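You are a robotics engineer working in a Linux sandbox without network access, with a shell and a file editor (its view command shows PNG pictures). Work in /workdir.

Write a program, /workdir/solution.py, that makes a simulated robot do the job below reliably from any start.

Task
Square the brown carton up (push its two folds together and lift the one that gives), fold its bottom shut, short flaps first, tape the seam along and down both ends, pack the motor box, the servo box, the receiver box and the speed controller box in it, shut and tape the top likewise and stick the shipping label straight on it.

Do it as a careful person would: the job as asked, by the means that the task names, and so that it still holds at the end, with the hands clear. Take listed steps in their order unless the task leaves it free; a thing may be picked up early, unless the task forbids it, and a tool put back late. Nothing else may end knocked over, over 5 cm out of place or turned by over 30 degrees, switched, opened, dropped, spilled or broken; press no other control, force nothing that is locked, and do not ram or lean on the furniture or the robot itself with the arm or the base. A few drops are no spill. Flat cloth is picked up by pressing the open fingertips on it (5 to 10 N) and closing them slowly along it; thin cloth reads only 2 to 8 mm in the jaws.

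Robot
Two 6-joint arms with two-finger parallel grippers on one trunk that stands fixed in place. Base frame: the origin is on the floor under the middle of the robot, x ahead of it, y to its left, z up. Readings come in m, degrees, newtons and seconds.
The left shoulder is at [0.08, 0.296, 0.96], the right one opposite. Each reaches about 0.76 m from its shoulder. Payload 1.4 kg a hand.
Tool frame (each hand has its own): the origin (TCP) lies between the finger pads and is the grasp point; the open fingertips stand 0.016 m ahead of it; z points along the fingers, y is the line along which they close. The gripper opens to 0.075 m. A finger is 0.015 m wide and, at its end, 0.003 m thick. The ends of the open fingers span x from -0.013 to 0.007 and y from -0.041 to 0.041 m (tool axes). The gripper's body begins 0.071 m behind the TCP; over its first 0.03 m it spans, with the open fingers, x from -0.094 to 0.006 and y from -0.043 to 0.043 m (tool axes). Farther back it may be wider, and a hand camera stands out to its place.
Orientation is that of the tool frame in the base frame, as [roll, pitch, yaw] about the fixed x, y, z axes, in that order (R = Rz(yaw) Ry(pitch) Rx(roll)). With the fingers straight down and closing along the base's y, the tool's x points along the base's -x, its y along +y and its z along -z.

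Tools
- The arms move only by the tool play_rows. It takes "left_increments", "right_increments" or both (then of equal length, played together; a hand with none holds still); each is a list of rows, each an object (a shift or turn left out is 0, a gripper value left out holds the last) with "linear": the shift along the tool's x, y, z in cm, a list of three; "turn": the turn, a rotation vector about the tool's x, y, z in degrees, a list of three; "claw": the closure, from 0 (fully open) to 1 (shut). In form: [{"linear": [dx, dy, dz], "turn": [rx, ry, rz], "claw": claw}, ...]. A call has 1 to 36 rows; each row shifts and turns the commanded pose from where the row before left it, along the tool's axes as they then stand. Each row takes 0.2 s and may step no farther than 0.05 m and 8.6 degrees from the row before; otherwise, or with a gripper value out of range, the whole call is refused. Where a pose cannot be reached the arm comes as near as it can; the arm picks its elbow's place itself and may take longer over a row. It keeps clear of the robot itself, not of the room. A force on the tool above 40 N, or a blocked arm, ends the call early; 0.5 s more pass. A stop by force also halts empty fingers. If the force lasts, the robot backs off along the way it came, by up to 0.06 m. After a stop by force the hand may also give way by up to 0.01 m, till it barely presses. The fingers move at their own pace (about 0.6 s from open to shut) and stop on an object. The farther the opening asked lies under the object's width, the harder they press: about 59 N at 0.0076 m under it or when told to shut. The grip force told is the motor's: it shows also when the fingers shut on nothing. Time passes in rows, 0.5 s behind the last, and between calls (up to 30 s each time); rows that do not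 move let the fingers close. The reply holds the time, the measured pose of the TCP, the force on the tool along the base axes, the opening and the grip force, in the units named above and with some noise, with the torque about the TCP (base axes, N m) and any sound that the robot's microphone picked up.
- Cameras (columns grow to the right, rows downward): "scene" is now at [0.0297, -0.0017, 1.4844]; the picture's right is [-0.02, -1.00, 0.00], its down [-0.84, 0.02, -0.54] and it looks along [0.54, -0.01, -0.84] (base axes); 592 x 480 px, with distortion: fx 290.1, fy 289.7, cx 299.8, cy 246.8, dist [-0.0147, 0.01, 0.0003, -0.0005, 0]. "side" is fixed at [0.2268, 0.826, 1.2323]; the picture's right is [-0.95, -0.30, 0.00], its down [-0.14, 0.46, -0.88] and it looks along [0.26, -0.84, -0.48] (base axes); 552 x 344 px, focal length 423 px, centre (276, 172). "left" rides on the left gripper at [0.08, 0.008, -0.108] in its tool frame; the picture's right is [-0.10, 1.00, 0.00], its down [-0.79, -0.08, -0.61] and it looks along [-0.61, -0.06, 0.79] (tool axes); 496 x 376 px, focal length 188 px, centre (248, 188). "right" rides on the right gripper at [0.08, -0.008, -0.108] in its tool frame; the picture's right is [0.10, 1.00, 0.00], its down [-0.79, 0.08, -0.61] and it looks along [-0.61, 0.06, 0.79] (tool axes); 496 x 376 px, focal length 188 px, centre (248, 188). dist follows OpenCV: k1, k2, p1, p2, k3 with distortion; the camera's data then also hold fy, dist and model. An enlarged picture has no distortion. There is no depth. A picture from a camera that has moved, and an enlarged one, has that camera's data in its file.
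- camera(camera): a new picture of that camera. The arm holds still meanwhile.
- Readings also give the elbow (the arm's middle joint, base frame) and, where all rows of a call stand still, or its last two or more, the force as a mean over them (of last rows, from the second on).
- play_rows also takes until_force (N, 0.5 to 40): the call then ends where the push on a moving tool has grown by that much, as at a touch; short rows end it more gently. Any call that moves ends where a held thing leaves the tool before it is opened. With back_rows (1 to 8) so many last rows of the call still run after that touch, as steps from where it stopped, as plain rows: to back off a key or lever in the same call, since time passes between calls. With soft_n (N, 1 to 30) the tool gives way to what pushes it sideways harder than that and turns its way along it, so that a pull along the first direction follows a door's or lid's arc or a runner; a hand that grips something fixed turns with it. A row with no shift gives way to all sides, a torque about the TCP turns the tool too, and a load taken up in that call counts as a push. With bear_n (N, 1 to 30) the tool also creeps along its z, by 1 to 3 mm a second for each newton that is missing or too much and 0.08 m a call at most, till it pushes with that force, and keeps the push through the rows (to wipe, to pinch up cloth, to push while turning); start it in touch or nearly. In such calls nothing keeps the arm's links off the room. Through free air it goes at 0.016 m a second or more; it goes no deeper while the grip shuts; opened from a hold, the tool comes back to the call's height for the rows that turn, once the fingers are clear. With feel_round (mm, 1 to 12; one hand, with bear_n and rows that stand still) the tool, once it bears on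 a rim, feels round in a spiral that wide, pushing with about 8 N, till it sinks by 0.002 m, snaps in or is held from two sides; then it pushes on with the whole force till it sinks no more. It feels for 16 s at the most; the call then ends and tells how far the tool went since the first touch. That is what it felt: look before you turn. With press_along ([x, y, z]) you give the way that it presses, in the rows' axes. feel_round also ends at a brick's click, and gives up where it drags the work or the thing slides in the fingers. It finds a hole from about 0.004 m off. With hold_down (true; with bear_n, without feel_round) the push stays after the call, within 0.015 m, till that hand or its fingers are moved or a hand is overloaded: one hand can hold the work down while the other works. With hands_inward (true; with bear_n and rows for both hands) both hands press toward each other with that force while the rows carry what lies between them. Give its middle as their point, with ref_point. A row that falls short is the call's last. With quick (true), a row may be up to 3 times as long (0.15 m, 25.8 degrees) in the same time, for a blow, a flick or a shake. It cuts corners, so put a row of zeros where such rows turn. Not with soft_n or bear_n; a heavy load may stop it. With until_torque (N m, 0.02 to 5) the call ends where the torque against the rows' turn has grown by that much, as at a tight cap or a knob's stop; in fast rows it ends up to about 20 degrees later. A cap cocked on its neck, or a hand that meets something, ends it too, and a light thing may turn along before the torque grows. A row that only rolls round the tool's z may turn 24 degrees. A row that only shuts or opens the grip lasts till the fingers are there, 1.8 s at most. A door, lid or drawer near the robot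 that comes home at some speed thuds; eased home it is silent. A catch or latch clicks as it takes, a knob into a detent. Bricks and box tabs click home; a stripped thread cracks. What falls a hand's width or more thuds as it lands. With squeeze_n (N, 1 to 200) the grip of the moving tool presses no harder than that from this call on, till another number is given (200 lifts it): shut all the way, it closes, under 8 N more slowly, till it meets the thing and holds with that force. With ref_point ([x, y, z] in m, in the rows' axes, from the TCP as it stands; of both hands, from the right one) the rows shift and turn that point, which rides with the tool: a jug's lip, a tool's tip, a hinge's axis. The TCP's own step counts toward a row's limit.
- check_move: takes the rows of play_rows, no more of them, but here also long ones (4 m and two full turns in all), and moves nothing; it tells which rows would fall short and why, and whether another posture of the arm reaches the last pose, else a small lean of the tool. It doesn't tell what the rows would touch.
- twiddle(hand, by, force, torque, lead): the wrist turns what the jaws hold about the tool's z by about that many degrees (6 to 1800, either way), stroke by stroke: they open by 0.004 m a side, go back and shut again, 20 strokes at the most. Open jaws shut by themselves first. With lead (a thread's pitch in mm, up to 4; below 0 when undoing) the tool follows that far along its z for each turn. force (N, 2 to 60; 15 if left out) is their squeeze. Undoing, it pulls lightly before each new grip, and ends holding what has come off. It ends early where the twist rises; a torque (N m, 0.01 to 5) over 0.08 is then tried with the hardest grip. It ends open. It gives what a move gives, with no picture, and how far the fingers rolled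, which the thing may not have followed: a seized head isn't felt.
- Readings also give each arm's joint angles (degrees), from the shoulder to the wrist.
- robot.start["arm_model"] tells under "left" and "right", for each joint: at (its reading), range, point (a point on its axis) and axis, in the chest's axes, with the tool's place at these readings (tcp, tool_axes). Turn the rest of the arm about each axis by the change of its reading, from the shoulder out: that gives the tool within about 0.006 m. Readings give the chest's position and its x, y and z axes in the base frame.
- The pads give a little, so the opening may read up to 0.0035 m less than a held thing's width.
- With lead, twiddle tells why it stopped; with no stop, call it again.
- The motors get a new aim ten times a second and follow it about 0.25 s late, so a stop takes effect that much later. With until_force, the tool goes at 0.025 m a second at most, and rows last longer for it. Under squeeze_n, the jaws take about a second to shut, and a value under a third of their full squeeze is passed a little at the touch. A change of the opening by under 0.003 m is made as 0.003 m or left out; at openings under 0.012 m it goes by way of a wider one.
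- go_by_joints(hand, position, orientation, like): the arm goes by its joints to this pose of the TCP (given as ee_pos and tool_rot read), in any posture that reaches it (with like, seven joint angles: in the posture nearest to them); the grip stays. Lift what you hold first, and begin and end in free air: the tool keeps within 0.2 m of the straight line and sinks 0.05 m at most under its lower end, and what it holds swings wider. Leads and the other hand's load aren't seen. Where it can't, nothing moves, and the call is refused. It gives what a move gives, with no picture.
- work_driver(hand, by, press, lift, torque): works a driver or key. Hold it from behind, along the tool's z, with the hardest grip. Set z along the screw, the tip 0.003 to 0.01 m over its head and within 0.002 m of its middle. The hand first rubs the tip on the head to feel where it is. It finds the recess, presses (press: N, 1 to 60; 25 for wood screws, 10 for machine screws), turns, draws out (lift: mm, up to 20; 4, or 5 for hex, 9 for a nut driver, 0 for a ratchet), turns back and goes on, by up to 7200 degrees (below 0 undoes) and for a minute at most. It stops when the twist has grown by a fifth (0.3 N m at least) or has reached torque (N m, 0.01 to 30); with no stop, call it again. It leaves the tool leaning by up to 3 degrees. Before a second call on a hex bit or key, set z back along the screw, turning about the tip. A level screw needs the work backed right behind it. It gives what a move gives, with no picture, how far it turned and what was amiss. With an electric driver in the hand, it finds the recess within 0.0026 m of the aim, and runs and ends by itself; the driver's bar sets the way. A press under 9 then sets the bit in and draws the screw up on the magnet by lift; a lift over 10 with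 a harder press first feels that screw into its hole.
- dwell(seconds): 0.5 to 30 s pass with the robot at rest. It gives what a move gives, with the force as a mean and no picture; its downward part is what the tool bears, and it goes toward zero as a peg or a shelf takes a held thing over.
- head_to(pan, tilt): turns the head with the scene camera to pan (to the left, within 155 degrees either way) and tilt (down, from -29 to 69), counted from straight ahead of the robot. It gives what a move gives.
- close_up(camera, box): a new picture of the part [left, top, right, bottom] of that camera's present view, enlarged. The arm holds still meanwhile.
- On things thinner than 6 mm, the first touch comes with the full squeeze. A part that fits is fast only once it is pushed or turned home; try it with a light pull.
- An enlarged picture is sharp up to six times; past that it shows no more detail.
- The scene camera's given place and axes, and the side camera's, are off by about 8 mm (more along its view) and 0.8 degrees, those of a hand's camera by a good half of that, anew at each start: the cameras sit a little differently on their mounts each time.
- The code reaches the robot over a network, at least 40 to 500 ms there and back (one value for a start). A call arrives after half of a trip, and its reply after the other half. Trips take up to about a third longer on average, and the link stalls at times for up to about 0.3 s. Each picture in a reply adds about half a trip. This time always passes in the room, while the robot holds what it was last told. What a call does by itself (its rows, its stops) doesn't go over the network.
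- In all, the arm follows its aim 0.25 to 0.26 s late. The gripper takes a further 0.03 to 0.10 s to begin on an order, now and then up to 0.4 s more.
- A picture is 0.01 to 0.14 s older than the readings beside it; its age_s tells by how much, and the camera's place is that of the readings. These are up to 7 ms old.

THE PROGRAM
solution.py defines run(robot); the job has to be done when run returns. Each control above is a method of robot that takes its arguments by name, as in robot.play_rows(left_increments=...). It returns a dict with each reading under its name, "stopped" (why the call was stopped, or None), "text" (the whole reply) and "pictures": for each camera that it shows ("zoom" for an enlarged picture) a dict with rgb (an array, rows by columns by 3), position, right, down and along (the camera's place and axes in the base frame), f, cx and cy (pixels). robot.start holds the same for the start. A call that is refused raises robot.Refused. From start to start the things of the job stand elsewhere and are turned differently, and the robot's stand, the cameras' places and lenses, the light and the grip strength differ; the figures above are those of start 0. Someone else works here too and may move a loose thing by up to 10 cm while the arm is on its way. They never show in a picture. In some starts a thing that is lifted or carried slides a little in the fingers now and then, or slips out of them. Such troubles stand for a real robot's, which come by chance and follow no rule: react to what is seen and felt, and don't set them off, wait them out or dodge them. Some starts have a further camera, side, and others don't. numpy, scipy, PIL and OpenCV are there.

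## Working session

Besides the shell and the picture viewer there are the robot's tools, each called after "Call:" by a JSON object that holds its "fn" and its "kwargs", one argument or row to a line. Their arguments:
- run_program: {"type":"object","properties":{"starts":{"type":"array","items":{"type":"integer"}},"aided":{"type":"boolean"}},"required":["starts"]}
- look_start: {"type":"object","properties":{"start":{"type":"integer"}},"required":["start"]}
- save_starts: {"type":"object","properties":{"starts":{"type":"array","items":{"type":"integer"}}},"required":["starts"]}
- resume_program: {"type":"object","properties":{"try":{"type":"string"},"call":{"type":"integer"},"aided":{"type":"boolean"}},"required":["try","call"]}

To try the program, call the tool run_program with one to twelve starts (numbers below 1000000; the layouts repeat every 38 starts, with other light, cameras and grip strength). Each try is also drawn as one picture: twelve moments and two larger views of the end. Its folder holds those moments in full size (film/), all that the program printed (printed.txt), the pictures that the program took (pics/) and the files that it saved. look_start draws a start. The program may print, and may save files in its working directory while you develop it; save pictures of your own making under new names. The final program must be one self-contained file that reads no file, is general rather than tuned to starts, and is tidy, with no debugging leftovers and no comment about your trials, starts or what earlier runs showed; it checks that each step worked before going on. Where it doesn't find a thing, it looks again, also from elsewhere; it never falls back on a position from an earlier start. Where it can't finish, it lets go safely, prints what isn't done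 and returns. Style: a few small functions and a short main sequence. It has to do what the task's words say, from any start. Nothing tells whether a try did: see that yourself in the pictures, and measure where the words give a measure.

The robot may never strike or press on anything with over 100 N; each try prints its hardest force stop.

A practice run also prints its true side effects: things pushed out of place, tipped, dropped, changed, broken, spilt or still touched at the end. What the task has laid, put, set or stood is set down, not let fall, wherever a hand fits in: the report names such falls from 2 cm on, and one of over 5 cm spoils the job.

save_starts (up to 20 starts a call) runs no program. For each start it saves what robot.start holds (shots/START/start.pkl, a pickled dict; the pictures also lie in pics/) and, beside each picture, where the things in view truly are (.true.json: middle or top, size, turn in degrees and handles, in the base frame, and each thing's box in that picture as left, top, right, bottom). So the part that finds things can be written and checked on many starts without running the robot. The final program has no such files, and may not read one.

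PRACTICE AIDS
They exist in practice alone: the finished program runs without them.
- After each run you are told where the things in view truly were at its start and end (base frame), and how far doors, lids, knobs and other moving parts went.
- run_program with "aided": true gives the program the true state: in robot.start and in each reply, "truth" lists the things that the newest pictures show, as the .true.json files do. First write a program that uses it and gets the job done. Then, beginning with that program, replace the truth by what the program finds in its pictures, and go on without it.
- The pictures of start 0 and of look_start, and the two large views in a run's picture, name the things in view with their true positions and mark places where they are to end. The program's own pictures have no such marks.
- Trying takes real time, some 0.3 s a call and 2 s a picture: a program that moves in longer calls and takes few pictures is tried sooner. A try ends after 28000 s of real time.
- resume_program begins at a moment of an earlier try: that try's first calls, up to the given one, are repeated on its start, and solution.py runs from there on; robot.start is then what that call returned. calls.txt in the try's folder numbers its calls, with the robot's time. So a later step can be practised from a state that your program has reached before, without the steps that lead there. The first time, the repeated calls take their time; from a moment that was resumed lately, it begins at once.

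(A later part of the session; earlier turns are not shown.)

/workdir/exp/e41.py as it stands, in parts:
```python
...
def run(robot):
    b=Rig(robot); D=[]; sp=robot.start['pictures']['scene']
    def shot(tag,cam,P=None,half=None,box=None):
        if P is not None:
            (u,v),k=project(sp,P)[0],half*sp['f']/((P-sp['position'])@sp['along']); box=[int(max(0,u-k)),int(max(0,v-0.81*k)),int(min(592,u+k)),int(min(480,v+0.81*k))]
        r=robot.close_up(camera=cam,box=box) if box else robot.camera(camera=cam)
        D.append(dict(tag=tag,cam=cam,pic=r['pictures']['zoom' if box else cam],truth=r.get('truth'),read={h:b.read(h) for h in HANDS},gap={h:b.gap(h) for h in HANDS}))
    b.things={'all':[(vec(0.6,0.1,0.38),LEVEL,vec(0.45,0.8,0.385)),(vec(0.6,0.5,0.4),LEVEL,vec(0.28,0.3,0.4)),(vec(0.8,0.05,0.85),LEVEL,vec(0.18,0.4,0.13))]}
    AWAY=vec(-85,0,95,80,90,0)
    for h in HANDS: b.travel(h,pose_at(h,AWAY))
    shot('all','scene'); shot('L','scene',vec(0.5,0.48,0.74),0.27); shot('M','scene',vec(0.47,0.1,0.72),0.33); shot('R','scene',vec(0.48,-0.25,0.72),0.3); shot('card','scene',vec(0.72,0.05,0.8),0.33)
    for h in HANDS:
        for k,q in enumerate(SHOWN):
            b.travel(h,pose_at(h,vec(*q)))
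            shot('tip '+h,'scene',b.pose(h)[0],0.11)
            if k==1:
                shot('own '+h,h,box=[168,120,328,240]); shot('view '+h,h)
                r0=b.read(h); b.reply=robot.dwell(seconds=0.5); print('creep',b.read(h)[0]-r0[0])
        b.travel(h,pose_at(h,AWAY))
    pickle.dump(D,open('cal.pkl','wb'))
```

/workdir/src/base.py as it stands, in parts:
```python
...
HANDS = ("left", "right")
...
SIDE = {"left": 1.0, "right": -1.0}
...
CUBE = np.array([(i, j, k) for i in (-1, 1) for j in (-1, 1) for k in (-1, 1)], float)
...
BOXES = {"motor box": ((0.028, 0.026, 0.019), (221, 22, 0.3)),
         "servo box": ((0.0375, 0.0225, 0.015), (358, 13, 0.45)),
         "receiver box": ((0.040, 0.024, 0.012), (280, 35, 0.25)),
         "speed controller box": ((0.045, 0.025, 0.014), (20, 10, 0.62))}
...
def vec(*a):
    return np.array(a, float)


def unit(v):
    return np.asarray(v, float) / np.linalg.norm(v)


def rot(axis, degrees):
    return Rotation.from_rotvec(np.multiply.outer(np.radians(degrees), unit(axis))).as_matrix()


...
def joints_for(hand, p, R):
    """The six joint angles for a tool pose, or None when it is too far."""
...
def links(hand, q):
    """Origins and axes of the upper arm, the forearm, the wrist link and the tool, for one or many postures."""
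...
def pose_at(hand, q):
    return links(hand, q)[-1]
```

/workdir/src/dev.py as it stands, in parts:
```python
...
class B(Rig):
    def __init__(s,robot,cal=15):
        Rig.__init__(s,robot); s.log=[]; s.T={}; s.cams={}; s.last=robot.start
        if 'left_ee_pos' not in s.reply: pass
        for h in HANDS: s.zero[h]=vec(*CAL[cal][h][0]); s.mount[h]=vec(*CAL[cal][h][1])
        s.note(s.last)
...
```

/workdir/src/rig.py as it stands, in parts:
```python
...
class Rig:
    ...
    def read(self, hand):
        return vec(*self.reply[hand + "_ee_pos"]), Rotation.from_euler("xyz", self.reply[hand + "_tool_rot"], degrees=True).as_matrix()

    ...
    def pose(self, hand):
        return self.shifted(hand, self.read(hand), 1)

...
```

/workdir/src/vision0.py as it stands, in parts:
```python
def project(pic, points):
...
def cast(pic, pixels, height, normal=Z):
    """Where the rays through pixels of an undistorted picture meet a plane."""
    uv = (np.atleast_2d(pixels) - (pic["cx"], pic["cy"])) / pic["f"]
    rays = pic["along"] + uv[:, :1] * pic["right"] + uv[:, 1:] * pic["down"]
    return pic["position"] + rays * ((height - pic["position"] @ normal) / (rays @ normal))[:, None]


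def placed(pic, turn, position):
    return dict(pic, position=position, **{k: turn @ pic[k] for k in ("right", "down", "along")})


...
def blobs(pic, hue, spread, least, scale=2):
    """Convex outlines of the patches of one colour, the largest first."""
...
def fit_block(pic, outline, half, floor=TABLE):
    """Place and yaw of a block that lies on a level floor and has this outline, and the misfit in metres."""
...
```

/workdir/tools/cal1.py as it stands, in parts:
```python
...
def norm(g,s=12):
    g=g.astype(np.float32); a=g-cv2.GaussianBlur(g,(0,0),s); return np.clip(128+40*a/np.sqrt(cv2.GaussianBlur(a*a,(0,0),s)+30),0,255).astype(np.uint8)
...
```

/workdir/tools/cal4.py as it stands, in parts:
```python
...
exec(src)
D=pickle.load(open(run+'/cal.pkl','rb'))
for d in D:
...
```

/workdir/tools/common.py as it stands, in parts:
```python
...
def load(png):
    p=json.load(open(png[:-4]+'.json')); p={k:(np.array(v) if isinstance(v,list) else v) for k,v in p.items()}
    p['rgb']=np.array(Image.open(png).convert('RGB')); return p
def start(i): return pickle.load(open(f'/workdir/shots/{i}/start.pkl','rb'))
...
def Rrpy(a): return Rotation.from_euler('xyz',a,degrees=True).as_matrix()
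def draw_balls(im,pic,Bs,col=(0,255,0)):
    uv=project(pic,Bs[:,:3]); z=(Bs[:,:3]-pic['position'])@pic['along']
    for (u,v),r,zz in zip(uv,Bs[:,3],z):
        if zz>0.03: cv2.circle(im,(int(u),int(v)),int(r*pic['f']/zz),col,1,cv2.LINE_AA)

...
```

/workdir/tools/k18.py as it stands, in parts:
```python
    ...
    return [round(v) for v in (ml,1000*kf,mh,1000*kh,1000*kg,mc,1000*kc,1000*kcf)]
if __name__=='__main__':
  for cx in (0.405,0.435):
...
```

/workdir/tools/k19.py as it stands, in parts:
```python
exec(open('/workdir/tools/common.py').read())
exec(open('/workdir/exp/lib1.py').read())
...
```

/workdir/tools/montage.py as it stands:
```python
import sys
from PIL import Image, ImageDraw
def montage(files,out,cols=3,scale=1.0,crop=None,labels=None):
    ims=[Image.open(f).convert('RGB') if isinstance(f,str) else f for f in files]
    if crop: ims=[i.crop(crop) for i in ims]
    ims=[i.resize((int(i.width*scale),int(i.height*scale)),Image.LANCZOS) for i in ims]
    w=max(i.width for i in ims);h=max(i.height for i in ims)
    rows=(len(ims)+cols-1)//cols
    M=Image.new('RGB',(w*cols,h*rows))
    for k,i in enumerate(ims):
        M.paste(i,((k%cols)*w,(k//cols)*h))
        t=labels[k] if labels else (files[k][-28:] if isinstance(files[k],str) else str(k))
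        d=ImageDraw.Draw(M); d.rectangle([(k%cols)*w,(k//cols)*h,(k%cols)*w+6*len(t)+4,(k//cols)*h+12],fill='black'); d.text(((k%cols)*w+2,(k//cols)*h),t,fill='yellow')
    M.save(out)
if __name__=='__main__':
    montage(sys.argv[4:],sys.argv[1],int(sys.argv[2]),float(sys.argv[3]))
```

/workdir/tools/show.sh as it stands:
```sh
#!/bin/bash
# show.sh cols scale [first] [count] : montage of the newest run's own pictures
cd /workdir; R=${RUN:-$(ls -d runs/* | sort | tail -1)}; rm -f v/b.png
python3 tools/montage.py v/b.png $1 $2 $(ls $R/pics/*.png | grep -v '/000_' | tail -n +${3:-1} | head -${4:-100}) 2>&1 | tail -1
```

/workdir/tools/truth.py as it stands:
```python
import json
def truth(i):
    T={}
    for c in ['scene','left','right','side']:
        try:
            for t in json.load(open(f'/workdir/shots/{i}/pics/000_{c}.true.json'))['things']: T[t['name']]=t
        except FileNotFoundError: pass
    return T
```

Call:
{"fn": "run_program", "kwargs": {
  "starts": [15,6,1,12],
  "aided": true
}}

```text
start 15: the program ran to its end; ended at 139 s after 65 calls; force stops 0; side effects: none; picture: runs/072_start15/film.png
truly, at the start (base frame, m): brown carton middle [0.373, 0.127, 0.722], turned -94.0 degrees; motor box middle [0.569, -0.27, 0.739], turned -101.0 degrees; brown carton inside top [0.328, 0.13, 0.798], turned -94.0 degrees; servo box middle [0.447, -0.374, 0.735], turned 75.0 degrees; receiver box middle [0.429, -0.224, 0.732], turned 34.0 degrees; speed controller box middle [0.54, -0.132, 0.734], turned -75.0 degrees; shipping label middle [0.555, 0.377, 0.795], turned -91.0 degrees; brown carton left wall middle [0.375, 0.157, 0.728], turned to 2.0 degrees (shut 90.0, open 0.0); brown carton left bottom flap middle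 [0.29, 0.162, 0.728], turned to 0.0 degrees (shut 90.0, open 0.0); brown carton front bottom flap middle [0.284, 0.133, 0.722], turned to 0.0 degrees (shut 90.0, open 0.0); brown carton left top flap middle [0.46, 0.152, 0.728], turned to 0.0 degrees (shut 90.0, open 0.0); brown carton front top flap middle [0.462, 0.122, 0.722], turned to 0.0 degrees (shut 90.0, open 0.0); brown carton back wall middle [0.364, -0.022, 0.731], turned to 178.0 degrees (shut 90.0, open 0.0); brown carton back bottom flap middle [0.275, -0.017, 0.731], turned to 0.0 degrees (shut 90.0, open 0.0); brown carton back top flap middle [0.452, -0.028, 0.731], turned to 0.0 degrees (shut 90.0, open 0.0); brown carton right wall middle [0.362, -0.053, 0.724], turned to 2.0 degrees (shut 90.0, open 0.0)
truly, at the end (base frame, m): brown carton middle [0.373, 0.127, 0.722], turned -94.0 degrees; motor box middle [0.569, -0.27, 0.739], turned -101.0 degrees; brown carton inside top [0.328, 0.13, 0.798], turned -94.0 degrees; servo box middle [0.447, -0.374, 0.735], turned 75.0 degrees; receiver box middle [0.429, -0.224, 0.732], turned 34.0 degrees; speed controller box middle [0.54, -0.132, 0.734], turned -75.0 degrees; shipping label middle [0.555, 0.377, 0.795], turned -91.0 degrees; hexacopter third motor middle [0.462, -0.719, 1.048], turned to -0.0 degrees (shut 0.0, open 360.0)
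truly, parts that move: brown carton left wall turns from 90 (shut) to 0 (open) degrees: 2 at the start, 2 to 2 on the way, 2 at the end; brown carton left bottom flap turns from 90 (shut) to 0 (open) degrees: 0 at the start, 0 to 0 on the way, 0 at the end; brown carton front bottom flap turns from 90 (shut) to 0 (open) degrees: 0 at the start, 0 to 0 on the way, 0 at the end; brown carton left top flap turns from 90 (shut) to 0 (open) degrees: 0 at the start, 0 to 0 on the way, 0 at the end; brown carton front top flap turns from 90 (shut) to 0 (open) degrees: 0 at the start, 0 to 0 on the way, 0 at the end; brown carton back wall turns from 90 (shut) to 0 (open) degrees: 178 at the start, 178 to 178 on the way, 178 at the end; brown carton back bottom flap turns from 90 (shut) to 0 (open) degrees: 0 at the start, 0 to 0 on the way, 0 at the end; brown carton back top flap turns from 90 (shut) to 0 (open) degrees: 0 at the start, 0 to 0 on the way, 0 at the end
creep [ 0.0001 -0.0008  0.0003]
creep [ 0.0004 -0.0001 -0.0001]

start 6: the program ran to its end; ended at 122 s after 65 calls; force stops 0; side effects: none; picture: runs/072_start6/film.png
truly, at the start (base frame, m): motor box middle [0.357, -0.333, 0.739], turned 47.0 degrees; brown carton inside top [0.32, 0.143, 0.798], turned -93.0 degrees; servo box middle [0.362, -0.428, 0.735], turned 142.0 degrees; receiver box middle [0.492, -0.326, 0.732], turned -115.0 degrees; speed controller box middle [0.286, -0.18, 0.734], turned 27.0 degrees; shipping label middle [0.519, 0.319, 0.795], turned -106.0 degrees; brown carton right wall middle [0.356, -0.039, 0.724], turned to 2.0 degrees (shut 90.0, open 0.0); brown carton back wall middle [0.358, -0.009, 0.731], turned to 178.0 degrees (shut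 90.0, open 0.0); brown carton right top flap middle [0.441, -0.043, 0.724], turned to -0.0 degrees (shut 90.0, open 0.0); brown carton right bottom flap middle [0.272, -0.035, 0.724], turned to -0.0 degrees (shut 90.0, open 0.0); brown carton back top flap middle [0.446, -0.013, 0.731], turned to 0.0 degrees (shut 90.0, open 0.0); brown carton left bottom flap middle [0.281, 0.175, 0.728], turned to 0.0 degrees (shut 90.0, open 0.0); brown carton left wall middle [0.366, 0.171, 0.728], turned to 2.0 degrees (shut 90.0, open 0.0); brown carton front bottom flap middle [0.275, 0.145, 0.722], turned to 0.0 degrees (shut 90.0, open 0.0); brown carton back bottom flap middle [0.269, -0.005, 0.731], turned to 0.0 degrees (shut 90.0, open 0.0); brown carton left top flap middle [0.45, 0.167, 0.728], turned to 0.0 degrees (shut 90.0, open 0.0)
truly, at the end (base frame, m): brown carton middle [0.364, 0.141, 0.722], turned -93.0 degrees; motor box middle [0.357, -0.333, 0.739], turned 47.0 degrees; brown carton inside top [0.32, 0.143, 0.798], turned -93.0 degrees; servo box middle [0.362, -0.428, 0.735], turned 142.0 degrees; receiver box middle [0.492, -0.326, 0.732], turned -115.0 degrees; speed controller box middle [0.286, -0.18, 0.734], turned 27.0 degrees; shipping label middle [0.519, 0.319, 0.795], turned -106.0 degrees; hexacopter third motor middle [0.412, -0.769, 1.048], turned to -0.0 degrees (shut 0.0, open 360.0)
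truly, parts that move: brown carton right wall turns from 90 (shut) to 0 (open) degrees: 2 at the start, 2 to 2 on the way, 2 at the end; brown carton back wall turns from 90 (shut) to 0 (open) degrees: 178 at the start, 178 to 178 on the way, 178 at the end; brown carton right top flap turns from 90 (shut) to 0 (open) degrees: -0 at the start, -0 to -0 on the way, -0 at the end; brown carton right bottom flap turns from 90 (shut) to 0 (open) degrees: -0 at the start, -0 to -0 on the way, -0 at the end; brown carton back top flap turns from 90 (shut) to 0 (open) degrees: 0 at the start, 0 to 0 on the way, 0 at the end; brown carton left bottom flap turns from 90 (shut) to 0 (open) degrees: 0 at the start, 0 to 0 on the way, 0 at the end; brown carton left wall turns from 90 (shut) to 0 (open) degrees: 2 at the start, 2 to 2 on the way, 2 at the end; brown carton front bottom flap turns from 90 (shut) to 0 (open) degrees: 0 at the start, 0 to 0 on the way, 0 at the end
creep [0.0001 0.     0.    ]
creep [ 0.0007  0.0007 -0.0003]

start 1: the program ran to its end; ended at 142 s after 65 calls; force stops 0; side effects: none; picture: runs/072_start1/film.png
truly, at the start (base frame, m): brown carton middle [0.482, 0.095, 0.722], turned -60.0 degrees; motor box middle [0.394, -0.186, 0.739], turned 21.0 degrees; brown carton inside top [0.443, 0.072, 0.798], turned -60.0 degrees; servo box middle [0.595, -0.183, 0.735], turned 65.0 degrees; receiver box middle [0.707, -0.149, 0.732], turned 125.0 degrees; speed controller box middle [0.504, -0.313, 0.734], turned 29.0 degrees; shipping label middle [0.672, 0.355, 0.795], turned -110.0 degrees; hexacopter third motor middle [0.562, -0.719, 1.048], turned to -0.0 degrees (shut 0.0, open 360.0); red tape gun middle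 [0.561, 0.572, 0.749], turned 22.0 degrees
truly, at the end (base frame, m): brown carton middle [0.482, 0.095, 0.722], turned -60.0 degrees; motor box middle [0.394, -0.186, 0.739], turned 21.0 degrees; brown carton inside top [0.443, 0.072, 0.798], turned -60.0 degrees; servo box middle [0.595, -0.183, 0.735], turned 65.0 degrees; receiver box middle [0.707, -0.149, 0.732], turned 125.0 degrees; speed controller box middle [0.504, -0.313, 0.734], turned 29.0 degrees; shipping label middle [0.672, 0.355, 0.795], turned -110.0 degrees
truly, parts that move: hexacopter third motor turns from 0 (shut) to 360 (open) degrees: -0 at the start, -0 to -0 on the way, -0 at the end; brown carton left wall turns from 90 (shut) to 0 (open) degrees: 2 at the start, 2 to 2 on the way, 2 at the end; brown carton left top flap turns from 90 (shut) to 0 (open) degrees: 0 at the start, 0 to 0 on the way, 0 at the end; brown carton left bottom flap turns from 90 (shut) to 0 (open) degrees: 0 at the start, 0 to 0 on the way, 0 at the end; brown carton front top flap turns from 90 (shut) to 0 (open) degrees: 0 at the start, 0 to 0 on the way, 0 at the end; brown carton front bottom flap turns from 90 (shut) to 0 (open) degrees: 0 at the start, 0 to 0 on the way, 0 at the end; brown carton back wall turns from 90 (shut) to 0 (open) degrees: 178 at the start, 178 to 178 on the way, 178 at the end; brown carton back top flap turns from 90 (shut) to 0 (open) degrees: 0 at the start, 0 to 0 on the way, 0 at the end
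creep [ 0.0001 -0.0001  0.0001]
creep [0.     0.0001 0.    ]

start 12: the program ran to its end; ended at 115 s after 65 calls; force stops 0; side effects: none; picture: runs/072_start12/film.png
truly, at the start (base frame, m): brown carton middle [0.475, 0.285, 0.722], turned -90.0 degrees; motor box middle [0.344, -0.174, 0.739], turned -65.0 degrees; brown carton inside top [0.43, 0.285, 0.798], turned -90.0 degrees; servo box middle [0.511, -0.241, 0.735], turned 115.0 degrees; receiver box middle [0.432, -0.211, 0.732], turned -96.0 degrees; speed controller box middle [0.505, -0.089, 0.734], turned 131.0 degrees; shipping label middle [0.61, 0.48, 0.795], turned -90.0 degrees; brown carton left bottom flap middle [0.39, 0.315, 0.728], turned to 0.0 degrees (shut 90.0, open 0.0); brown carton front bottom flap middle [0.386, 0.285, 0.722], turned to 0.0 degrees (shut 90.0, open 0.0); hexacopter third motor middle [0.512, -0.619, 1.048], turned to -0.0 degrees (shut 0.0, open 360.0); brown carton back bottom flap middle [0.386, 0.135, 0.731], turned to 0.0 degrees (shut 90.0, open 0.0); brown carton left wall middle [0.475, 0.315, 0.728], turned to 2.0 degrees (shut 90.0, open 0.0); brown carton right bottom flap middle [0.39, 0.105, 0.724], turned to -0.0 degrees (shut 90.0, open 0.0); brown carton back wall middle [0.475, 0.135, 0.731], turned to 178.0 degrees (shut 90.0, open 0.0); brown carton right wall middle [0.475, 0.105, 0.724], turned to 2.0 degrees (shut 90.0, open 0.0); brown carton left top flap middle [0.56, 0.315, 0.728], turned to 0.0 degrees (shut 90.0, open 0.0)
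truly, at the end (base frame, m): brown carton middle [0.475, 0.285, 0.722], turned -90.0 degrees; motor box middle [0.344, -0.174, 0.739], turned -65.0 degrees; brown carton inside top [0.43, 0.285, 0.798], turned -90.0 degrees; servo box middle [0.511, -0.241, 0.735], turned 115.0 degrees; receiver box middle [0.432, -0.211, 0.732], turned -96.0 degrees; speed controller box middle [0.505, -0.089, 0.734], turned 131.0 degrees; shipping label middle [0.61, 0.48, 0.795], turned -90.0 degrees
truly, parts that move: brown carton left bottom flap turns from 90 (shut) to 0 (open) degrees: 0 at the start, 0 to 0 on the way, 0 at the end; brown carton front bottom flap turns from 90 (shut) to 0 (open) degrees: 0 at the start, 0 to 0 on the way, 0 at the end; hexacopter third motor turns from 0 (shut) to 360 (open) degrees: -0 at the start, -0 to -0 on the way, -0 at the end; brown carton back bottom flap turns from 90 (shut) to 0 (open) degrees: 0 at the start, 0 to 0 on the way, 0 at the end; brown carton left wall turns from 90 (shut) to 0 (open) degrees: 2 at the start, 2 to 2 on the way, 2 at the end; brown carton right bottom flap turns from 90 (shut) to 0 (open) degrees: -0 at the start, -0 to -0 on the way, -0 at the end; brown carton back wall turns from 90 (shut) to 0 (open) degrees: 178 at the start, 178 to 178 on the way, 178 at the end; brown carton right wall turns from 90 (shut) to 0 (open) degrees: 2 at the start, 2 to 2 on the way, 2 at the end
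creep [ 0.0001 -0.0001  0.0002]
creep [ 0.0002 -0.0001  0.    ]
```

```bash
cd /workdir && RUN=runs/072_start12 tools/show.sh 5 0.6 1 20
```

```text
(no output)
```

View /workdir/v/b.png

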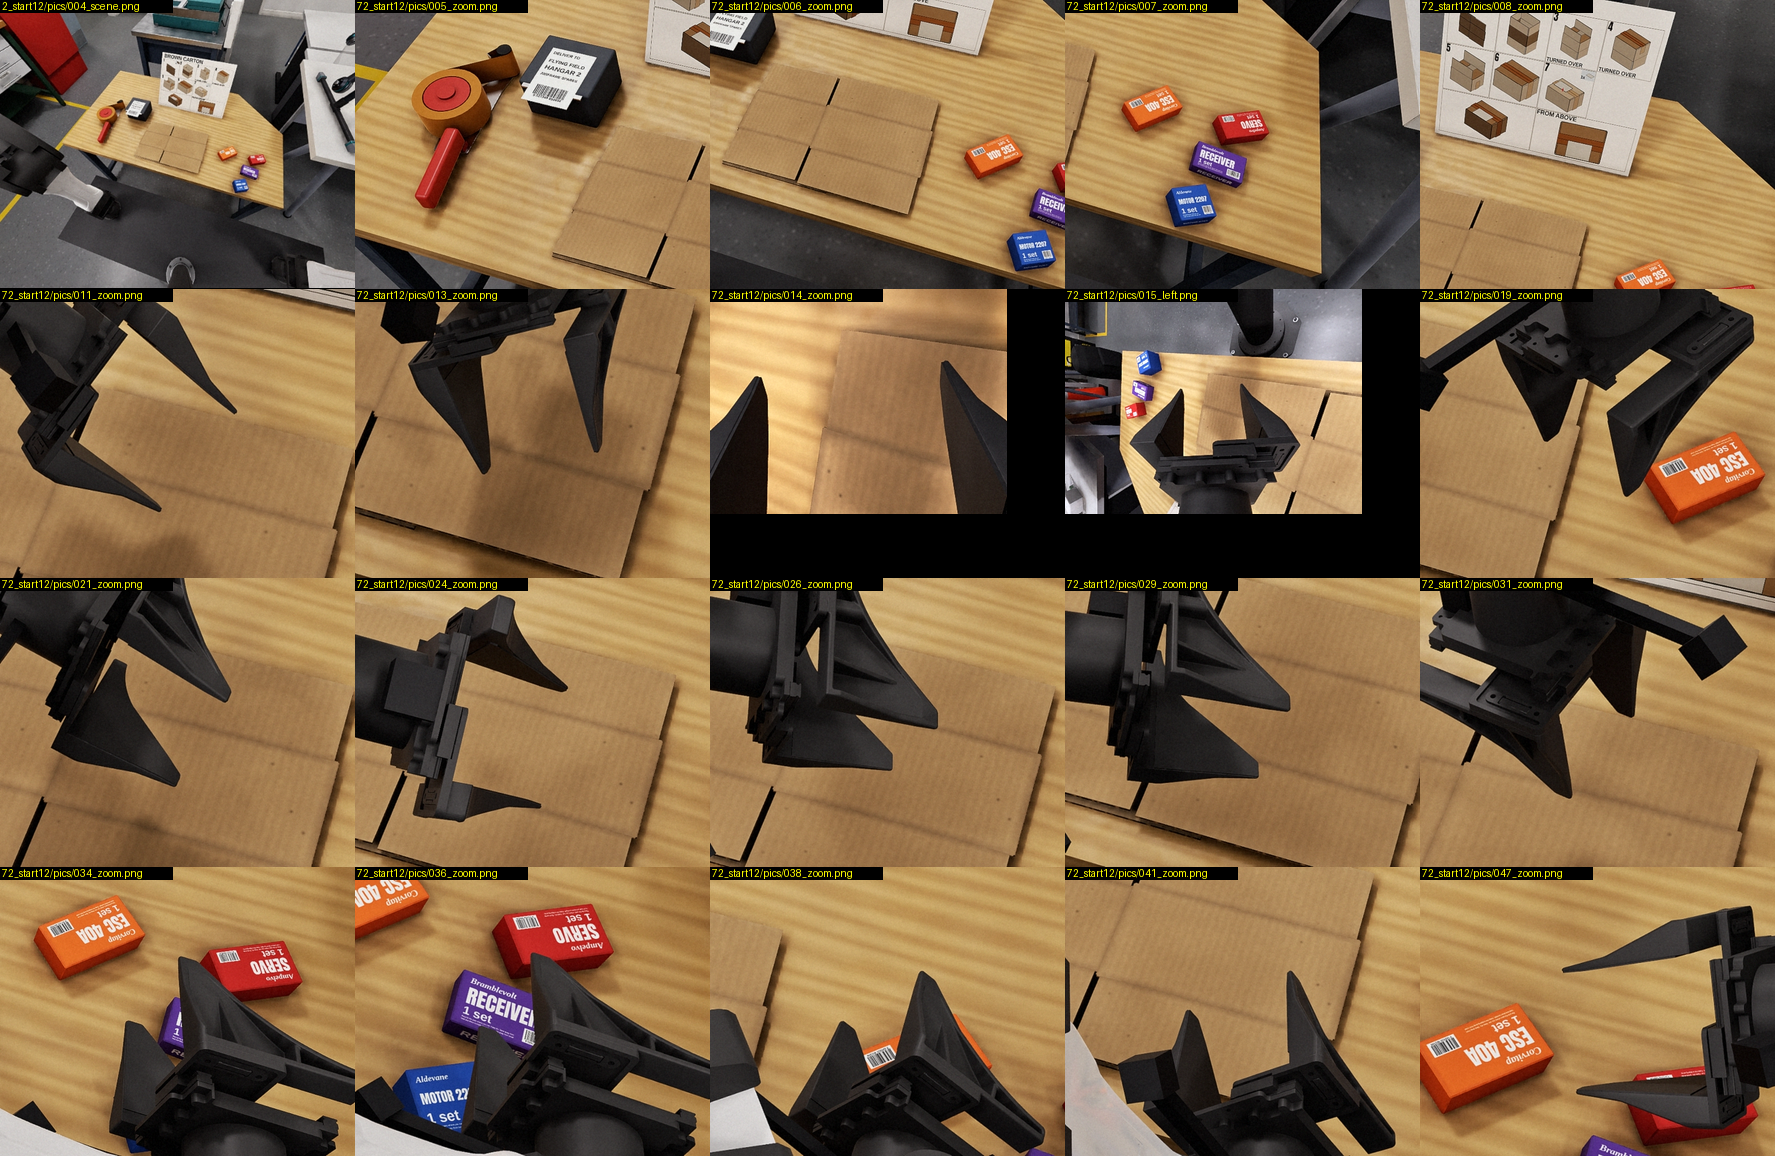

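```bash
cd /workdir && cat > tools/cal5.py <<'E'
exec(open('/workdir/tools/common.py').read())
def RV(x): return Rotation.from_rotvec(x,degrees=True).as_matrix()
SH=dict(xa=-0.0055,xb=0.002,xc=-0.021,xd=0.005,t0=0.0025,t1=0.0075)
def finger_end(side,gap,S=SH):
    return np.array([(x,side*(gap/2+y),z) for xs,t,z in (((S['xa'],S['xb']),S['t0'],0.016),((S['xc'],S['xd']),S['t1'],-0.009)) for x in xs for y in (0,t)])
def darkness(pic):
    rgb=cv2.GaussianBlur(pic['rgb'],(0,0),0.8).astype(np.float32)
    return np.clip((200-3*rgb.max(axis=2)+2*rgb.min(axis=2))/80,0,1)
def fit_map(pic,dark,pose,side,gap,reach,S=SH):
    """match of the finger end's outline for all shifts"""
    uv=project(pic,pose[0]+finger_end(side,gap,S)@pose[1].T); tip=uv[:4].mean(0)
    mm=pic['f']/1000/((pose[0]-pic['position'])@pic['along']); r=int(20*mm); n=int(reach*mm); c=np.floor(tip).astype(int)
    inside=np.zeros((2*r+1,2*r+1),np.uint8); cv2.fillConvexPoly(inside,cv2.convexHull(np.int32((uv-c+r-0.5)*16)),255,cv2.LINE_AA,4)
    inside=inside.astype(np.float32)/255; yy,xx=np.mgrid[-r:r+1,-r:r+1]; far=0.7*np.linalg.norm(uv[4:].mean(0)-tip)
    near=np.exp(-(np.hypot(xx,yy)/far)**4).astype(np.float32); soft=cv2.GaussianBlur(inside,(0,0),1.5*mm)
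    k=(inside-soft)*near; k=np.where(k>0,k/k[k>0].sum(),-k/k[k<0].sum())
    pad=cv2.copyMakeBorder(dark,r+n+400,r+n+400,r+n+400,r+n+400,cv2.BORDER_REPLICATE)[c[1]+400:c[1]+400+2*(r+n)+1,c[0]+400:c[0]+400+2*(r+n)+1]
    return cv2.matchTemplate(pad,k,cv2.TM_CCORR),tip,mm
def find_tips(pic,pose,gap,reach=30,S=SH):
    dark=darkness(pic); M=[fit_map(pic,dark,pose,s,gap,reach,S) for s in (-1,1)]; mm=M[0][2]; k=np.ones((2*int(2.5*mm)+1,)*2,np.uint8)
    both=sum(cv2.dilate(m[0],k) for m in M); at_=np.array(np.unravel_index(both.argmax(),both.shape)); out=[]
    for m,tip,_ in M:
        yy,xx=np.indices(m.shape); mk=np.where(np.maximum(abs(yy-at_[0]),abs(xx-at_[1]))<=int(2.5*mm),m,-1); j=np.unravel_index(mk.argmax(),m.shape)
        w=np.maximum(mk-0.93*mk.max(),0); out.append((tip+vec((w*xx).sum(),(w*yy).sum())/w.sum()-len(m)//2,mk.max()))
    return out
def loadrun(run):
    D=pickle.load(open(run+'/cal.pkl','rb'))
    for d in D:
        for k in ('position','right','down','along'): d['pic'][k]=np.array(d['pic'][k])
    return D
def observe(D,S=SH):
    O=[]
    for d in D:
        if d['tag'].startswith('tip'):
            h=d['tag'][4:]; T=find_tips(d['pic'],d['read'][h],d['gap'][h],S=S)
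            O.append(dict(h=h,q=joints_for(h,*d['read'][h]),gap=d['gap'][h],pic=d['pic'],uv=np.array([t[0] for t in T]),sc=[t[1] for t in T]))
    return O
def resid(x,O,S=SH,off=vec(0,0,0),extra=None):
    r=[]
    for o in O:
        k=6+6*HANDS.index(o['h']); p,R=pose_at(o['h'],o['q']+x[k:k+6]+(0 if extra is None else extra(o))); pic=placed(o['pic'],RV(x[:3]),o['pic']['position']+x[3:6]/1000)
        P=np.array([finger_end(s,o['gap'],S)[:4].mean(0)+off*(1,s,1) for s in (-1,1)])@R.T+p
        r.append((project(pic,P)-o['uv'])*1000*((p-pic['position'])@pic['along'])/pic['f'])
    return np.array(r)
PRI=vec(.5,.5,.5,6,6,6,*[2]*12)
def calib(O,**kw):
    s=least_squares(lambda x:np.r_[resid(x,O,**kw).ravel()/0.7,x/PRI],np.zeros(18),loss='soft_l1'); return s.x,resid(s.x,O,**kw)
def check(D,x):
    E=[]
    for d in D[2:4]:
        pic=placed(d['pic'],RV(x[:3]),d['pic']['position']+x[3:6]/1000)
        for t in d['truth']:
            if t['name'] in BOXES and d['tag']=='R':
                half,col=BOXES[t['name']]; F=sorted([fit_block(pic,o,vec(*half)) for o in blobs(pic,*col,scale=1)[:4]],key=lambda f:f[2])
                if F: E.append((F[0][0]-t['centre'])[:2]*1000)
    return np.round(E,1).tolist()
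if __name__=='__main__':
    ims=[]
    for run in sorted(glob.glob('runs/%s_*'%sys.argv[1])):
        D=loadrun(run); O=observe(D); x,r=calib(O)
        print(run,x[:6].round(2),x[6:12].round(2),x[12:].round(2),'rms',r.std().round(2),np.abs(r).max().round(1),'sc',np.min([o['sc'] for o in O]).round(2),np.mean([o['sc'] for o in O]).round(2)); print('   ',check(D,x))
        for o in O[:12] if len(ims)<48 else []:
            for s,uv in zip((-1,1),o['uv']):
                p,R=pose_at(o['h'],o['q']); pr=project(o['pic'],p+finger_end(s,o['gap'])@R.T); pr+=uv-pr[:4].mean(0); c=uv.astype(int)-50
                im=cv2.resize(cv2.getRectSubPix(o['pic']['rgb'],(100,100),(c[0]+49.5,c[1]+49.5)),None,fx=2,fy=2); cv2.polylines(im,[cv2.convexHull(np.int32((pr-c)*2))],True,(0,255,0)); ims.append(im)
    Image.fromarray(np.vstack([np.hstack(ims[k:k+8]) for k in range(0,48,8)])).save('v/b.png')
E
python3 tools/cal5.py 072
```

```text
runs/072_start1 [ 0.54  1.83 -1.05 19.24  2.08  9.6 ] [ 0.49  1.22  0.43 -1.44 -1.05 -2.39] [-1.2   0.98  0.98  0.39  0.02  3.19] rms 1.42 5.1 sc 0.46 0.66
    [[-12.7, -2.4], [-19.6, -4.4], [-23.2, -7.0], [-22.3, -0.7]]
runs/072_start12 [ 0.24  2.2   2.11 24.96 -0.71 18.94] [-2.74  1.54  0.34  2.45 -0.56  0.54] [ 1.95  1.04  0.36 -3.22  0.14  3.18] rms 1.55 4.8 sc 0.45 0.66
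    [[1.1, 14.1], [-2.7, 23.3], [0.8, 18.5], [-11.8, 18.9]]
runs/072_start15 [-0.37  1.16  0.55 16.74  3.05  1.89] [ 0.61  0.82  0.42 -1.92  1.48 -1.4 ] [-0.13  0.39  0.55 -1.62 -0.01  0.92] rms 1.21 4.7 sc 0.48 0.65
    [[-3.4, 3.1], [-3.3, 4.2], [-1.8, 2.6], [-6.9, 2.7]]
runs/072_start6 [-0.43  1.36  1.02  7.88  7.17  4.69] [-1.52  0.98  0.2   1.79  0.42 -1.61] [ 1.74  0.61  0.51 -3.01 -0.26 -0.57] rms 1.07 3.2 sc 0.51 0.66
    [[5.0, 10.3], [7.0, 11.6], [2.8, 15.5], [-0.7, 9.5]]
```

View /workdir/v/b.png

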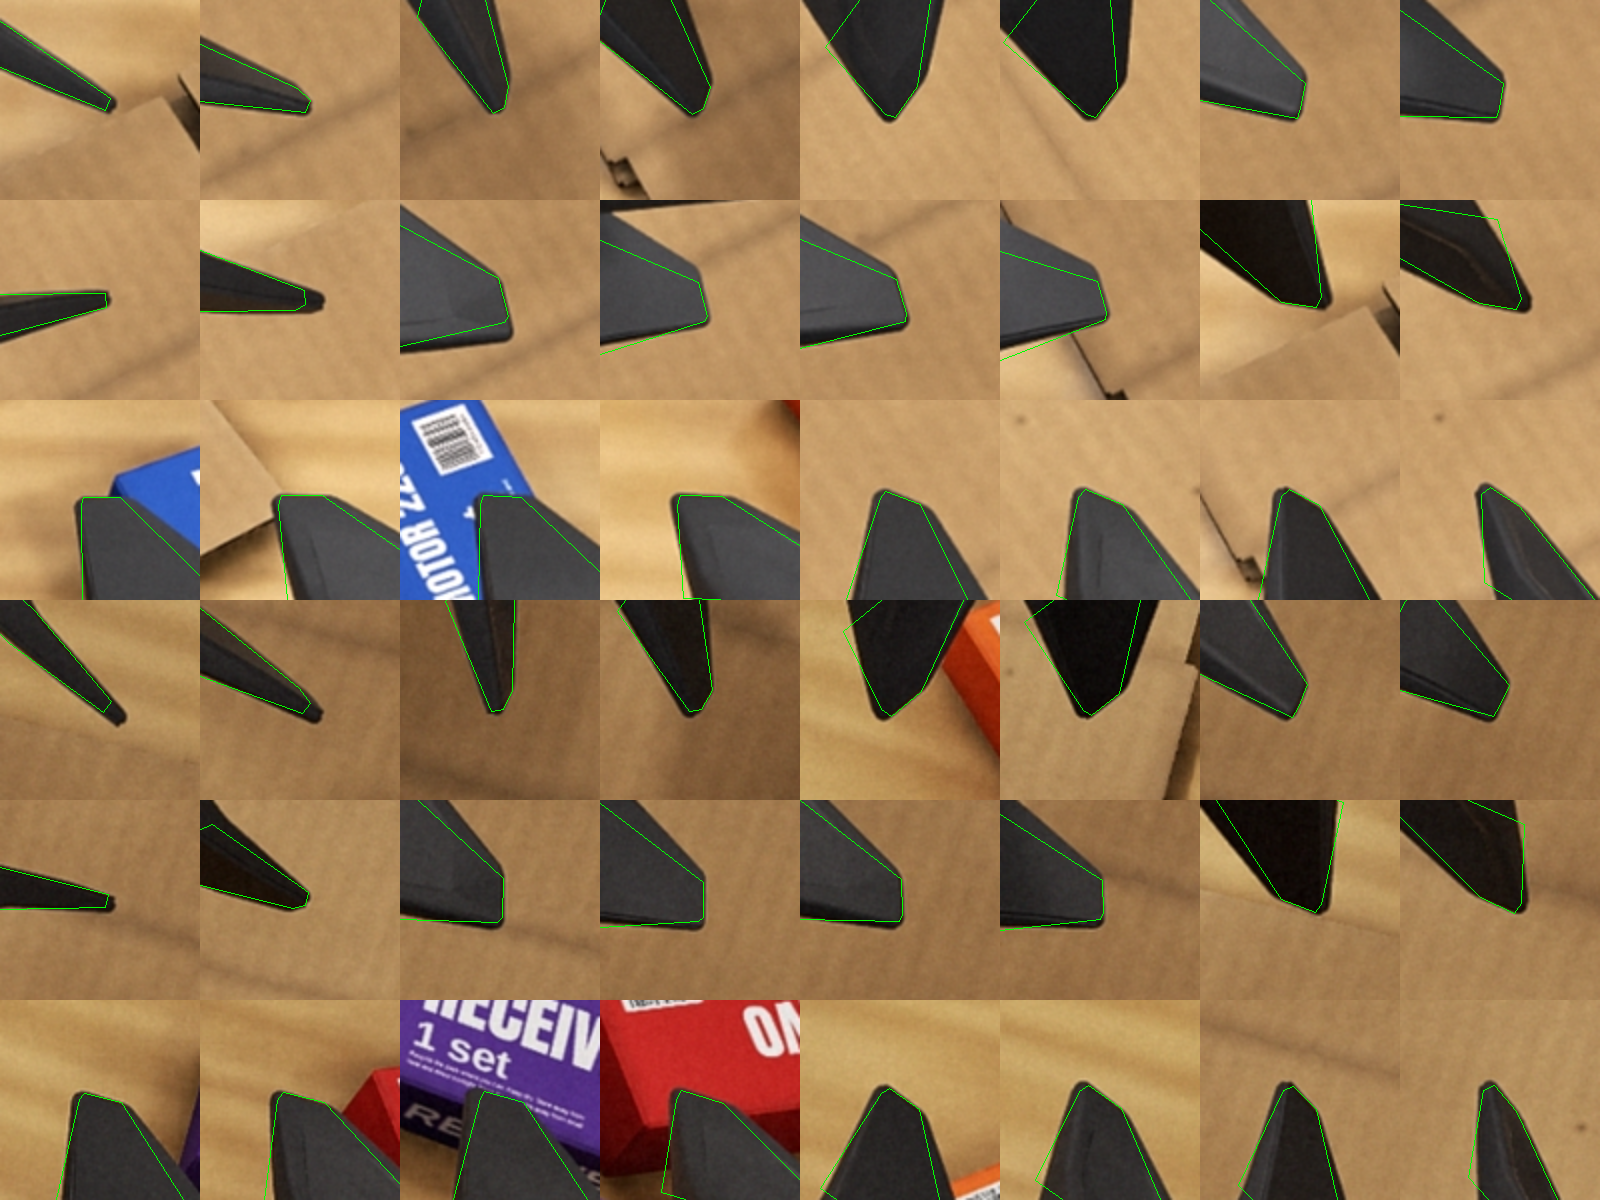

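```bash
cd /workdir && cat > tools/cal6.py <<'E'
src=open('/workdir/tools/cal5.py').read().split("if __name__")[0]; exec(src)
from scipy.optimize import minimize
runs=sorted(glob.glob('runs/072_*')); DD=[loadrun(r) for r in runs]
OO=[observe(D) for D in DD]
crops=[]
for O in OO:
    for o in O[::2]:
        dk=darkness(o['pic'])
        for s,uv in zip((-1,1),o['uv']):
            c=uv.astype(int)-60; crops.append((o,s,uv,c,cv2.getRectSubPix(dk,(120,120),(c[0]+59.5,c[1]+59.5))))
yy,xx=np.mgrid[:120,:120]; near=(np.hypot(xx-60,yy-60)<38).astype(np.float32)
def cost(v):
    S=dict(xa=-0.002-v[0]/2000,xb=-0.002+v[0]/2000,xc=-0.002+v[1]/1000,xd=-0.002+v[2]/1000,t0=v[3]/1000,t1=v[4]/1000); e=[]
    for o,s,uv,c,dk in crops:
        p,R=pose_at(o['h'],o['q']); pr=project(o['pic'],p+finger_end(s,o['gap'],S)@R.T); pr+=uv-pr[:4].mean(0)-c-0.5
        m=np.zeros((120,120),np.uint8); cv2.fillConvexPoly(m,cv2.convexHull(np.int32(pr*16)),255,cv2.LINE_AA,4); m=m.astype(np.float32)/255
        r=cv2.matchTemplate(dk,m[10:-10,10:-10],cv2.TM_SQDIFF,mask=near[10:-10,10:-10]); e.append(np.sqrt(r.min()+10))
    return np.mean(e)
s=minimize(cost,vec(8,-19,7,2.5,7.5),method='Nelder-Mead',options=dict(maxfev=150,initial_simplex=vec(8,-19,7,2.5,7.5)+np.vstack([np.zeros(5),np.eye(5)*1.5]))); print(s.x,s.fun,cost(vec(7.5,-19,7,2.5,7.5)))
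E
python3 tools/cal6.py
```

```text
[ 10.5629 -27.2191   5.4465   2.0574   6.5899] 6.683135986328125 11.152308
```

```bash
cd /workdir && sed -i 's/^SH=.*/SH=dict(xa=-0.0038,xb=0.0068,xc=-0.0257,xd=0.007,t0=0.0021,t1=0.0066)/' tools/cal5.py && cat > tools/cal7.py <<'E'
src=open('/workdir/tools/cal5.py').read().split("if __name__")[0]; exec(src)
runs=sorted(glob.glob('runs/072_*')); DD=[loadrun(r) for r in runs]
OO=[observe(D) for D in DD]
def grav(h,q):
    def U(q):
        (e,_),(k,_),(w,_),(p,R)=links(h,q)
        return 9.8*(0.6*(p+R@vec(-0.035,0,-0.1))[2]+0.45*w[2]+0.5*k[2]+1.0*(k+e)[2]/2+1.0*e[2]*0.7)
    return np.array([(U(q+0.1*np.eye(6)[i])-U(q-0.1*np.eye(6)[i]))/np.radians(0.2) for i in range(6)])
for O in OO:
    prev={}
    for o in O:
        o['g']=grav(o['h'],o['q']); o['dir']=np.sign(o['q']-prev.get(o['h'],vec(-85,0,95,80,90,0))); prev[o['h']]=o['q']
AN=[]
for D in DD:
    A=[]
    for d in D[2:4]:
        for t in d['truth']:
            if t['name'] in BOXES and d['tag']=='R':
                half,col=BOXES[t['name']]; F=sorted([fit_block(d['pic'],o,vec(*half)) for o in blobs(d['pic'],*col,scale=1)[:4]],key=lambda f:f[2]); A.append((d['pic'],project(d['pic'],F[0][0])[0],vec(*t['centre'])))
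    for d in D[1:5]:
        for t in d['truth']:
            b=t['box']
            if t['name']=='shipping label' and d['tag']=='L':
                P=np.array(t['centre'])+CUBE*t['size']/2@rot(Z,t['yaw']).T; A.append((d['pic'],vec(b[0]+b[2],b[1]+b[3])/2+project(d['pic'],t['centre'])[0]-(project(d['pic'],P).min(0)+project(d['pic'],P).max(0))/2,vec(*t['centre'])))
    AN.append(A)
def anch(x,A): return np.array([(cast(placed(p,RV(x[:3]),p['position']+x[3:6]/1000),uv,c[2])[0]-c)[:2]*1000 for p,uv,c in A])
from scipy.linalg import block_diag
def glob_fit(feat,nf,sig,use=True):
    def res(v,detail=False):
        off,w=v[:3]/1000,v[3:3+nf]; r=[w/sig]; det=[]
        for i,(O,A) in enumerate(zip(OO,AN)):
            x=v[3+nf+18*i:][:18]; e=resid(x,O,off=off,extra=lambda o:feat(w,o)); r+=[e.ravel()/0.7,x/PRI,anch(x,A).ravel()/0.8*use]; det.append((x,e,anch(x,A)))
        return det if detail else np.concatenate(r)
    s=least_squares(res,np.zeros(3+nf+18*len(OO)),loss='soft_l1',max_nfev=12); v=s.x; print('off',v[:3].round(2),'w',v[3:3+nf].round(3),'cost',s.cost.round(1))
    for (x,e,a),O,A in zip(res(v,True),OO,AN):
        x2,e2=calib(O,off=v[:3]/1000,extra=lambda o:feat(v[3:3+nf],o))
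        print('  ',x.round(1),'rms',e.std().round(2),'| free',x2[:6].round(1),e2.std().round(2),anch(x2,A).round(0).tolist())
    return v
if __name__=='__main__':
  glob_fit(lambda w,o:0,0,1)
  glob_fit(lambda w,o:w*o['g'],6,2)
  glob_fit(lambda w,o:w[:6]*o['g']+w[6:12]*o['dir']+w[12:]*np.tanh(o['g']/0.05),18,2)
E
time python3 tools/cal7.py
```

```text
Traceback (most recent call last):
  File "/workdir/tools/cal7.py", line 22, in <module>
    b=t['box']
      ~^^^^^^^
KeyError: 'box'

real	0m2.954s
user	0m3.071s
sys	0m0.104s
```

```bash
cd /workdir && sed -i "s/b=t\['box'\]/b=t.get('box')/; s/if t\['name'\]=='shipping label' and d\['tag'\]=='L':/if t['name']=='shipping label' and d['tag']=='L' and b:/" tools/cal7.py && time python3 tools/cal7.py
```

```text
off [-0.65  0.29 -2.34] w [] cost 457.9
   [ 0.5 -0.1 -0.2  1.5  0.8  3.6  0.1  0.4  0.5 -1.5 -1.2 -2.4 -0.4 -0.4  0.3  1.1  0.7  3.7] rms 1.42 | free [ 0.4  1.2 -1.  12.4  3.9  6.7] 0.94 [[-10.0, -3.0], [-15.0, -5.0], [-17.0, -7.0], [-18.0, -2.0]]
   [-0.   0.4  1.5  4.6  2.4  7.1 -1.9  1.   0.1  3.  -0.5  0.6  1.7  0.8  0.9 -3.  -0.2  3.7] rms 1.57 | free [ 0.1  1.5  2.1 16.6 -0.1 17.4] 0.95 [[3.0, 13.0], [1.0, 21.0], [3.0, 17.0], [-9.0, 18.0]]
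   [-0.3  0.1  0.4  4.9  2.1 -1.3  1.   0.3 -0.1 -1.4  1.7 -1.2 -0.  -0.1  0.3 -1.1  0.2  1.1] rms 0.89 | free [-0.4  0.4  0.6  8.1  3.4 -2. ] 0.83 [[0.0, 2.0], [-0.0, 3.0], [1.0, 2.0], [-3.0, 2.0]]
   [-0.2  0.8  0.8  0.   4.9  2.6 -1.   0.8 -0.2  2.2  0.8 -1.4  1.8  0.5  0.3 -2.6 -0.1 -0.7] rms 1.05 | free [-0.4  0.7  1.2 -0.3  5.9  3.3] 0.88 [[8.0, 10.0], [10.0, 11.0], [7.0, 15.0], [1.0, 10.0]]
off [-0.68  0.31 -1.93] w [-0.    -0.039 -0.045 -0.415 -0.842 -0.073] cost 436.9
   [ 0.5 -0.  -0.3  1.6  0.8  3.9  0.1 -0.2  0.5 -1.7 -1.3 -2.4 -0.5 -0.9  0.2  0.8  0.5  3.6] rms 1.33 | free [ 0.4  1.1 -1.  11.9  3.6  5.7] 0.89 [[-9.0, -3.0], [-15.0, -5.0], [-17.0, -7.0], [-17.0, -2.0]]
   [-0.   0.6  1.5  6.1  2.7  8.5 -2.   0.5  0.   2.7 -0.6  0.6  1.6  0.4  0.7 -3.3 -0.3  3.6] rms 1.42 | free [ 0.2  1.5  2.1 16.9 -0.1 16.4] 0.92 [[3.0, 13.0], [0.0, 22.0], [2.0, 17.0], [-9.0, 18.0]]
   [-0.3  0.1  0.4  5.6  2.6 -2.2  1.  -0.1 -0.1 -1.6  1.6 -1.2 -0.  -0.5  0.3 -1.4  0.   1. ] rms 0.84 | free [-0.4  0.3  0.6  8.   3.4 -3.2] 0.8 [[1.0, 2.0], [0.0, 3.0], [1.0, 2.0], [-3.0, 2.0]]
   [-0.3  0.7  0.8 -0.1  5.5  1.8 -1.   0.3 -0.2  1.9  0.6 -1.5  1.8 -0.1  0.4 -2.8 -0.2 -0.6] rms 1.07 | free [-0.4  0.6  1.2 -0.7  6.1  2.1] 0.88 [[8.0, 10.0], [11.0, 11.0], [7.0, 15.0], [2.0, 10.0]]
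off [-0.47  0.36 -0.97] w [-0.    -0.079 -0.014 -0.641 -1.854 -0.017 -0.043 -0.226 -0.054  0.089  0.001 -0.288  0.     0.488 -0.723 -0.162 -0.295  0.525] cost 427.4
   [ 0.5 -0.1 -0.3  0.4  0.8  2.6 -0.  -0.2  0.4 -2.5 -1.9 -2.4 -0.7 -0.8  0.1  0.1 -0.1  3.4] rms 1.27 | free [ 0.4  0.9 -1.  10.2  3.4  3.4] 0.83 [[-10.0, -2.0], [-15.0, -5.0], [-17.0, -7.0], [-18.0, -1.0]]
   [-0.   0.5  1.6  5.4  2.5  8.6 -2.2  0.5 -0.   1.9 -1.1  0.4  1.5  0.4  0.5 -3.9 -0.8  3.5] rms 1.18 | free [ 0.2  1.4  2.1 15.3 -0.1 14.3] 0.75 [[2.0, 14.0], [-1.0, 22.0], [1.0, 18.0], [-10.0, 18.0]]
   [-0.3  0.   0.4  4.3  2.5 -3.1  0.8 -0.1 -0.2 -2.4  1.1 -1.3 -0.2 -0.5  0.1 -2.1 -0.5  0.9] rms 0.84 | free [-0.4  0.2  0.6  6.5  3.2 -5.1] 0.78 [[-0.0, 2.0], [-1.0, 4.0], [0.0, 3.0], [-4.0, 2.0]]
   [-0.3  0.6  0.8 -1.3  6.2  0.3 -1.2  0.2 -0.2  1.2  0.1 -1.9  1.8 -0.1  0.2 -3.5 -0.7 -0.8] rms 1.07 | free [-0.4  0.5  1.2 -2.3  6.7  0.1] 0.86 [[7.0, 11.0], [10.0, 12.0], [6.0, 16.0], [1.0, 10.0]]
real	0m44.301s
user	0m47.597s
sys	0m0.064s
```

```bash
cd /workdir && cat > tools/cal8.py <<'E'
src=open('/workdir/tools/cal7.py').read().split("if __name__")[0]; exec(src)
for i in (1,12,15,6):
    s=start(i); print(i,s['chest position'],s['chest axes'],s['head pan, tilt'],{k:v for k,v in s['pictures']['scene'].items() if k in('f','fy','cx','cy','dist')},np.array(s['left_joint angles'])-joints_for('left',vec(*s['left_ee_pos']),Rrpy(s['left_tool_rot'])))
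off=vec(-0.65,0.3,-2)/1000
def res2(x,O,kind):
    r=[]
    for o in O:
        i=HANDS.index(o['h']); k=6+6*i; e=x[18:]; q=o['q']+x[k:k+6]
        if 'gain' in kind: q=q+e[6*i:6*i+6]*(o['q']-vec(20,30,100,20,90,0))/57
        if 'grav' in kind: q=q+e[6*i:6*i+6]*o['g']
        if 'dir' in kind: q=q+e[6*i:6*i+6]*o['dir']
        if 'sg' in kind: q=q+e[6*i:6*i+6]*np.tanh(o['g']/0.03)
        p,R=pose_at(o['h'],q); pic=placed(o['pic'],RV(x[:3]),o['pic']['position']+x[3:6]/1000)
        if 'base' in kind:
            b0=vec(0.06,0.3*SIDE[o['h']],0.9); Rb=RV(e[6*i:6*i+3]); p,R=b0+Rb@(p-b0)+e[6*i+3:6*i+6]/200,Rb@R
        if 'tool' in kind: p=p+R@e[6*i:6*i+3]/200; R=R@RV(e[6*i+3:6*i+6])
        P=np.array([finger_end(s,o['gap'])[:4].mean(0)+off*(1,s,1) for s in (-1,1)])@R.T+p
        if 'f' in kind:
            d=P-pic['position']; al=unit(vec(0.54,0,-0.84)); P=P+np.outer(d@al,al)*e[0]/100
        r.append((project(pic,P)-o['uv'])*1000*((p-pic['position'])@pic['along'])/pic['f'])
    return np.array(r)
for kind in (['none'],['f'],['gain'],['grav'],['dir'],['sg'],['base'],['tool']):
    print(kind)
    for O,A in zip(OO,AN):
        s=least_squares(lambda x:np.r_[res2(x,O,kind).ravel()/0.7,x[:18]/PRI,x[18:]/2,anch(x,A).ravel()],np.zeros(30),loss='soft_l1',max_nfev=15); x=s.x; r=res2(x,O,kind)
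        print('  ',x[:6].round(1),x[18:].round(1),r.std().round(2),np.diff(r,axis=1).std().round(2))
E
time python3 tools/cal8.py
```

```text
Traceback (most recent call last):
  File "/workdir/tools/cal8.py", line 1, in <module>
    src=open('/workdir/tools/cal7.py').read().split("if __name__")[0]; exec(src)
                                                                       ~~~~^^^^^
  File "<string>", line 1
    src=open('/workdir/tools/cal5.py').read().split("
                                                    ^
SyntaxError: unterminated string literal (detected at line 1)

real	0m0.033s
user	0m0.019s
sys	0m0.012s
```

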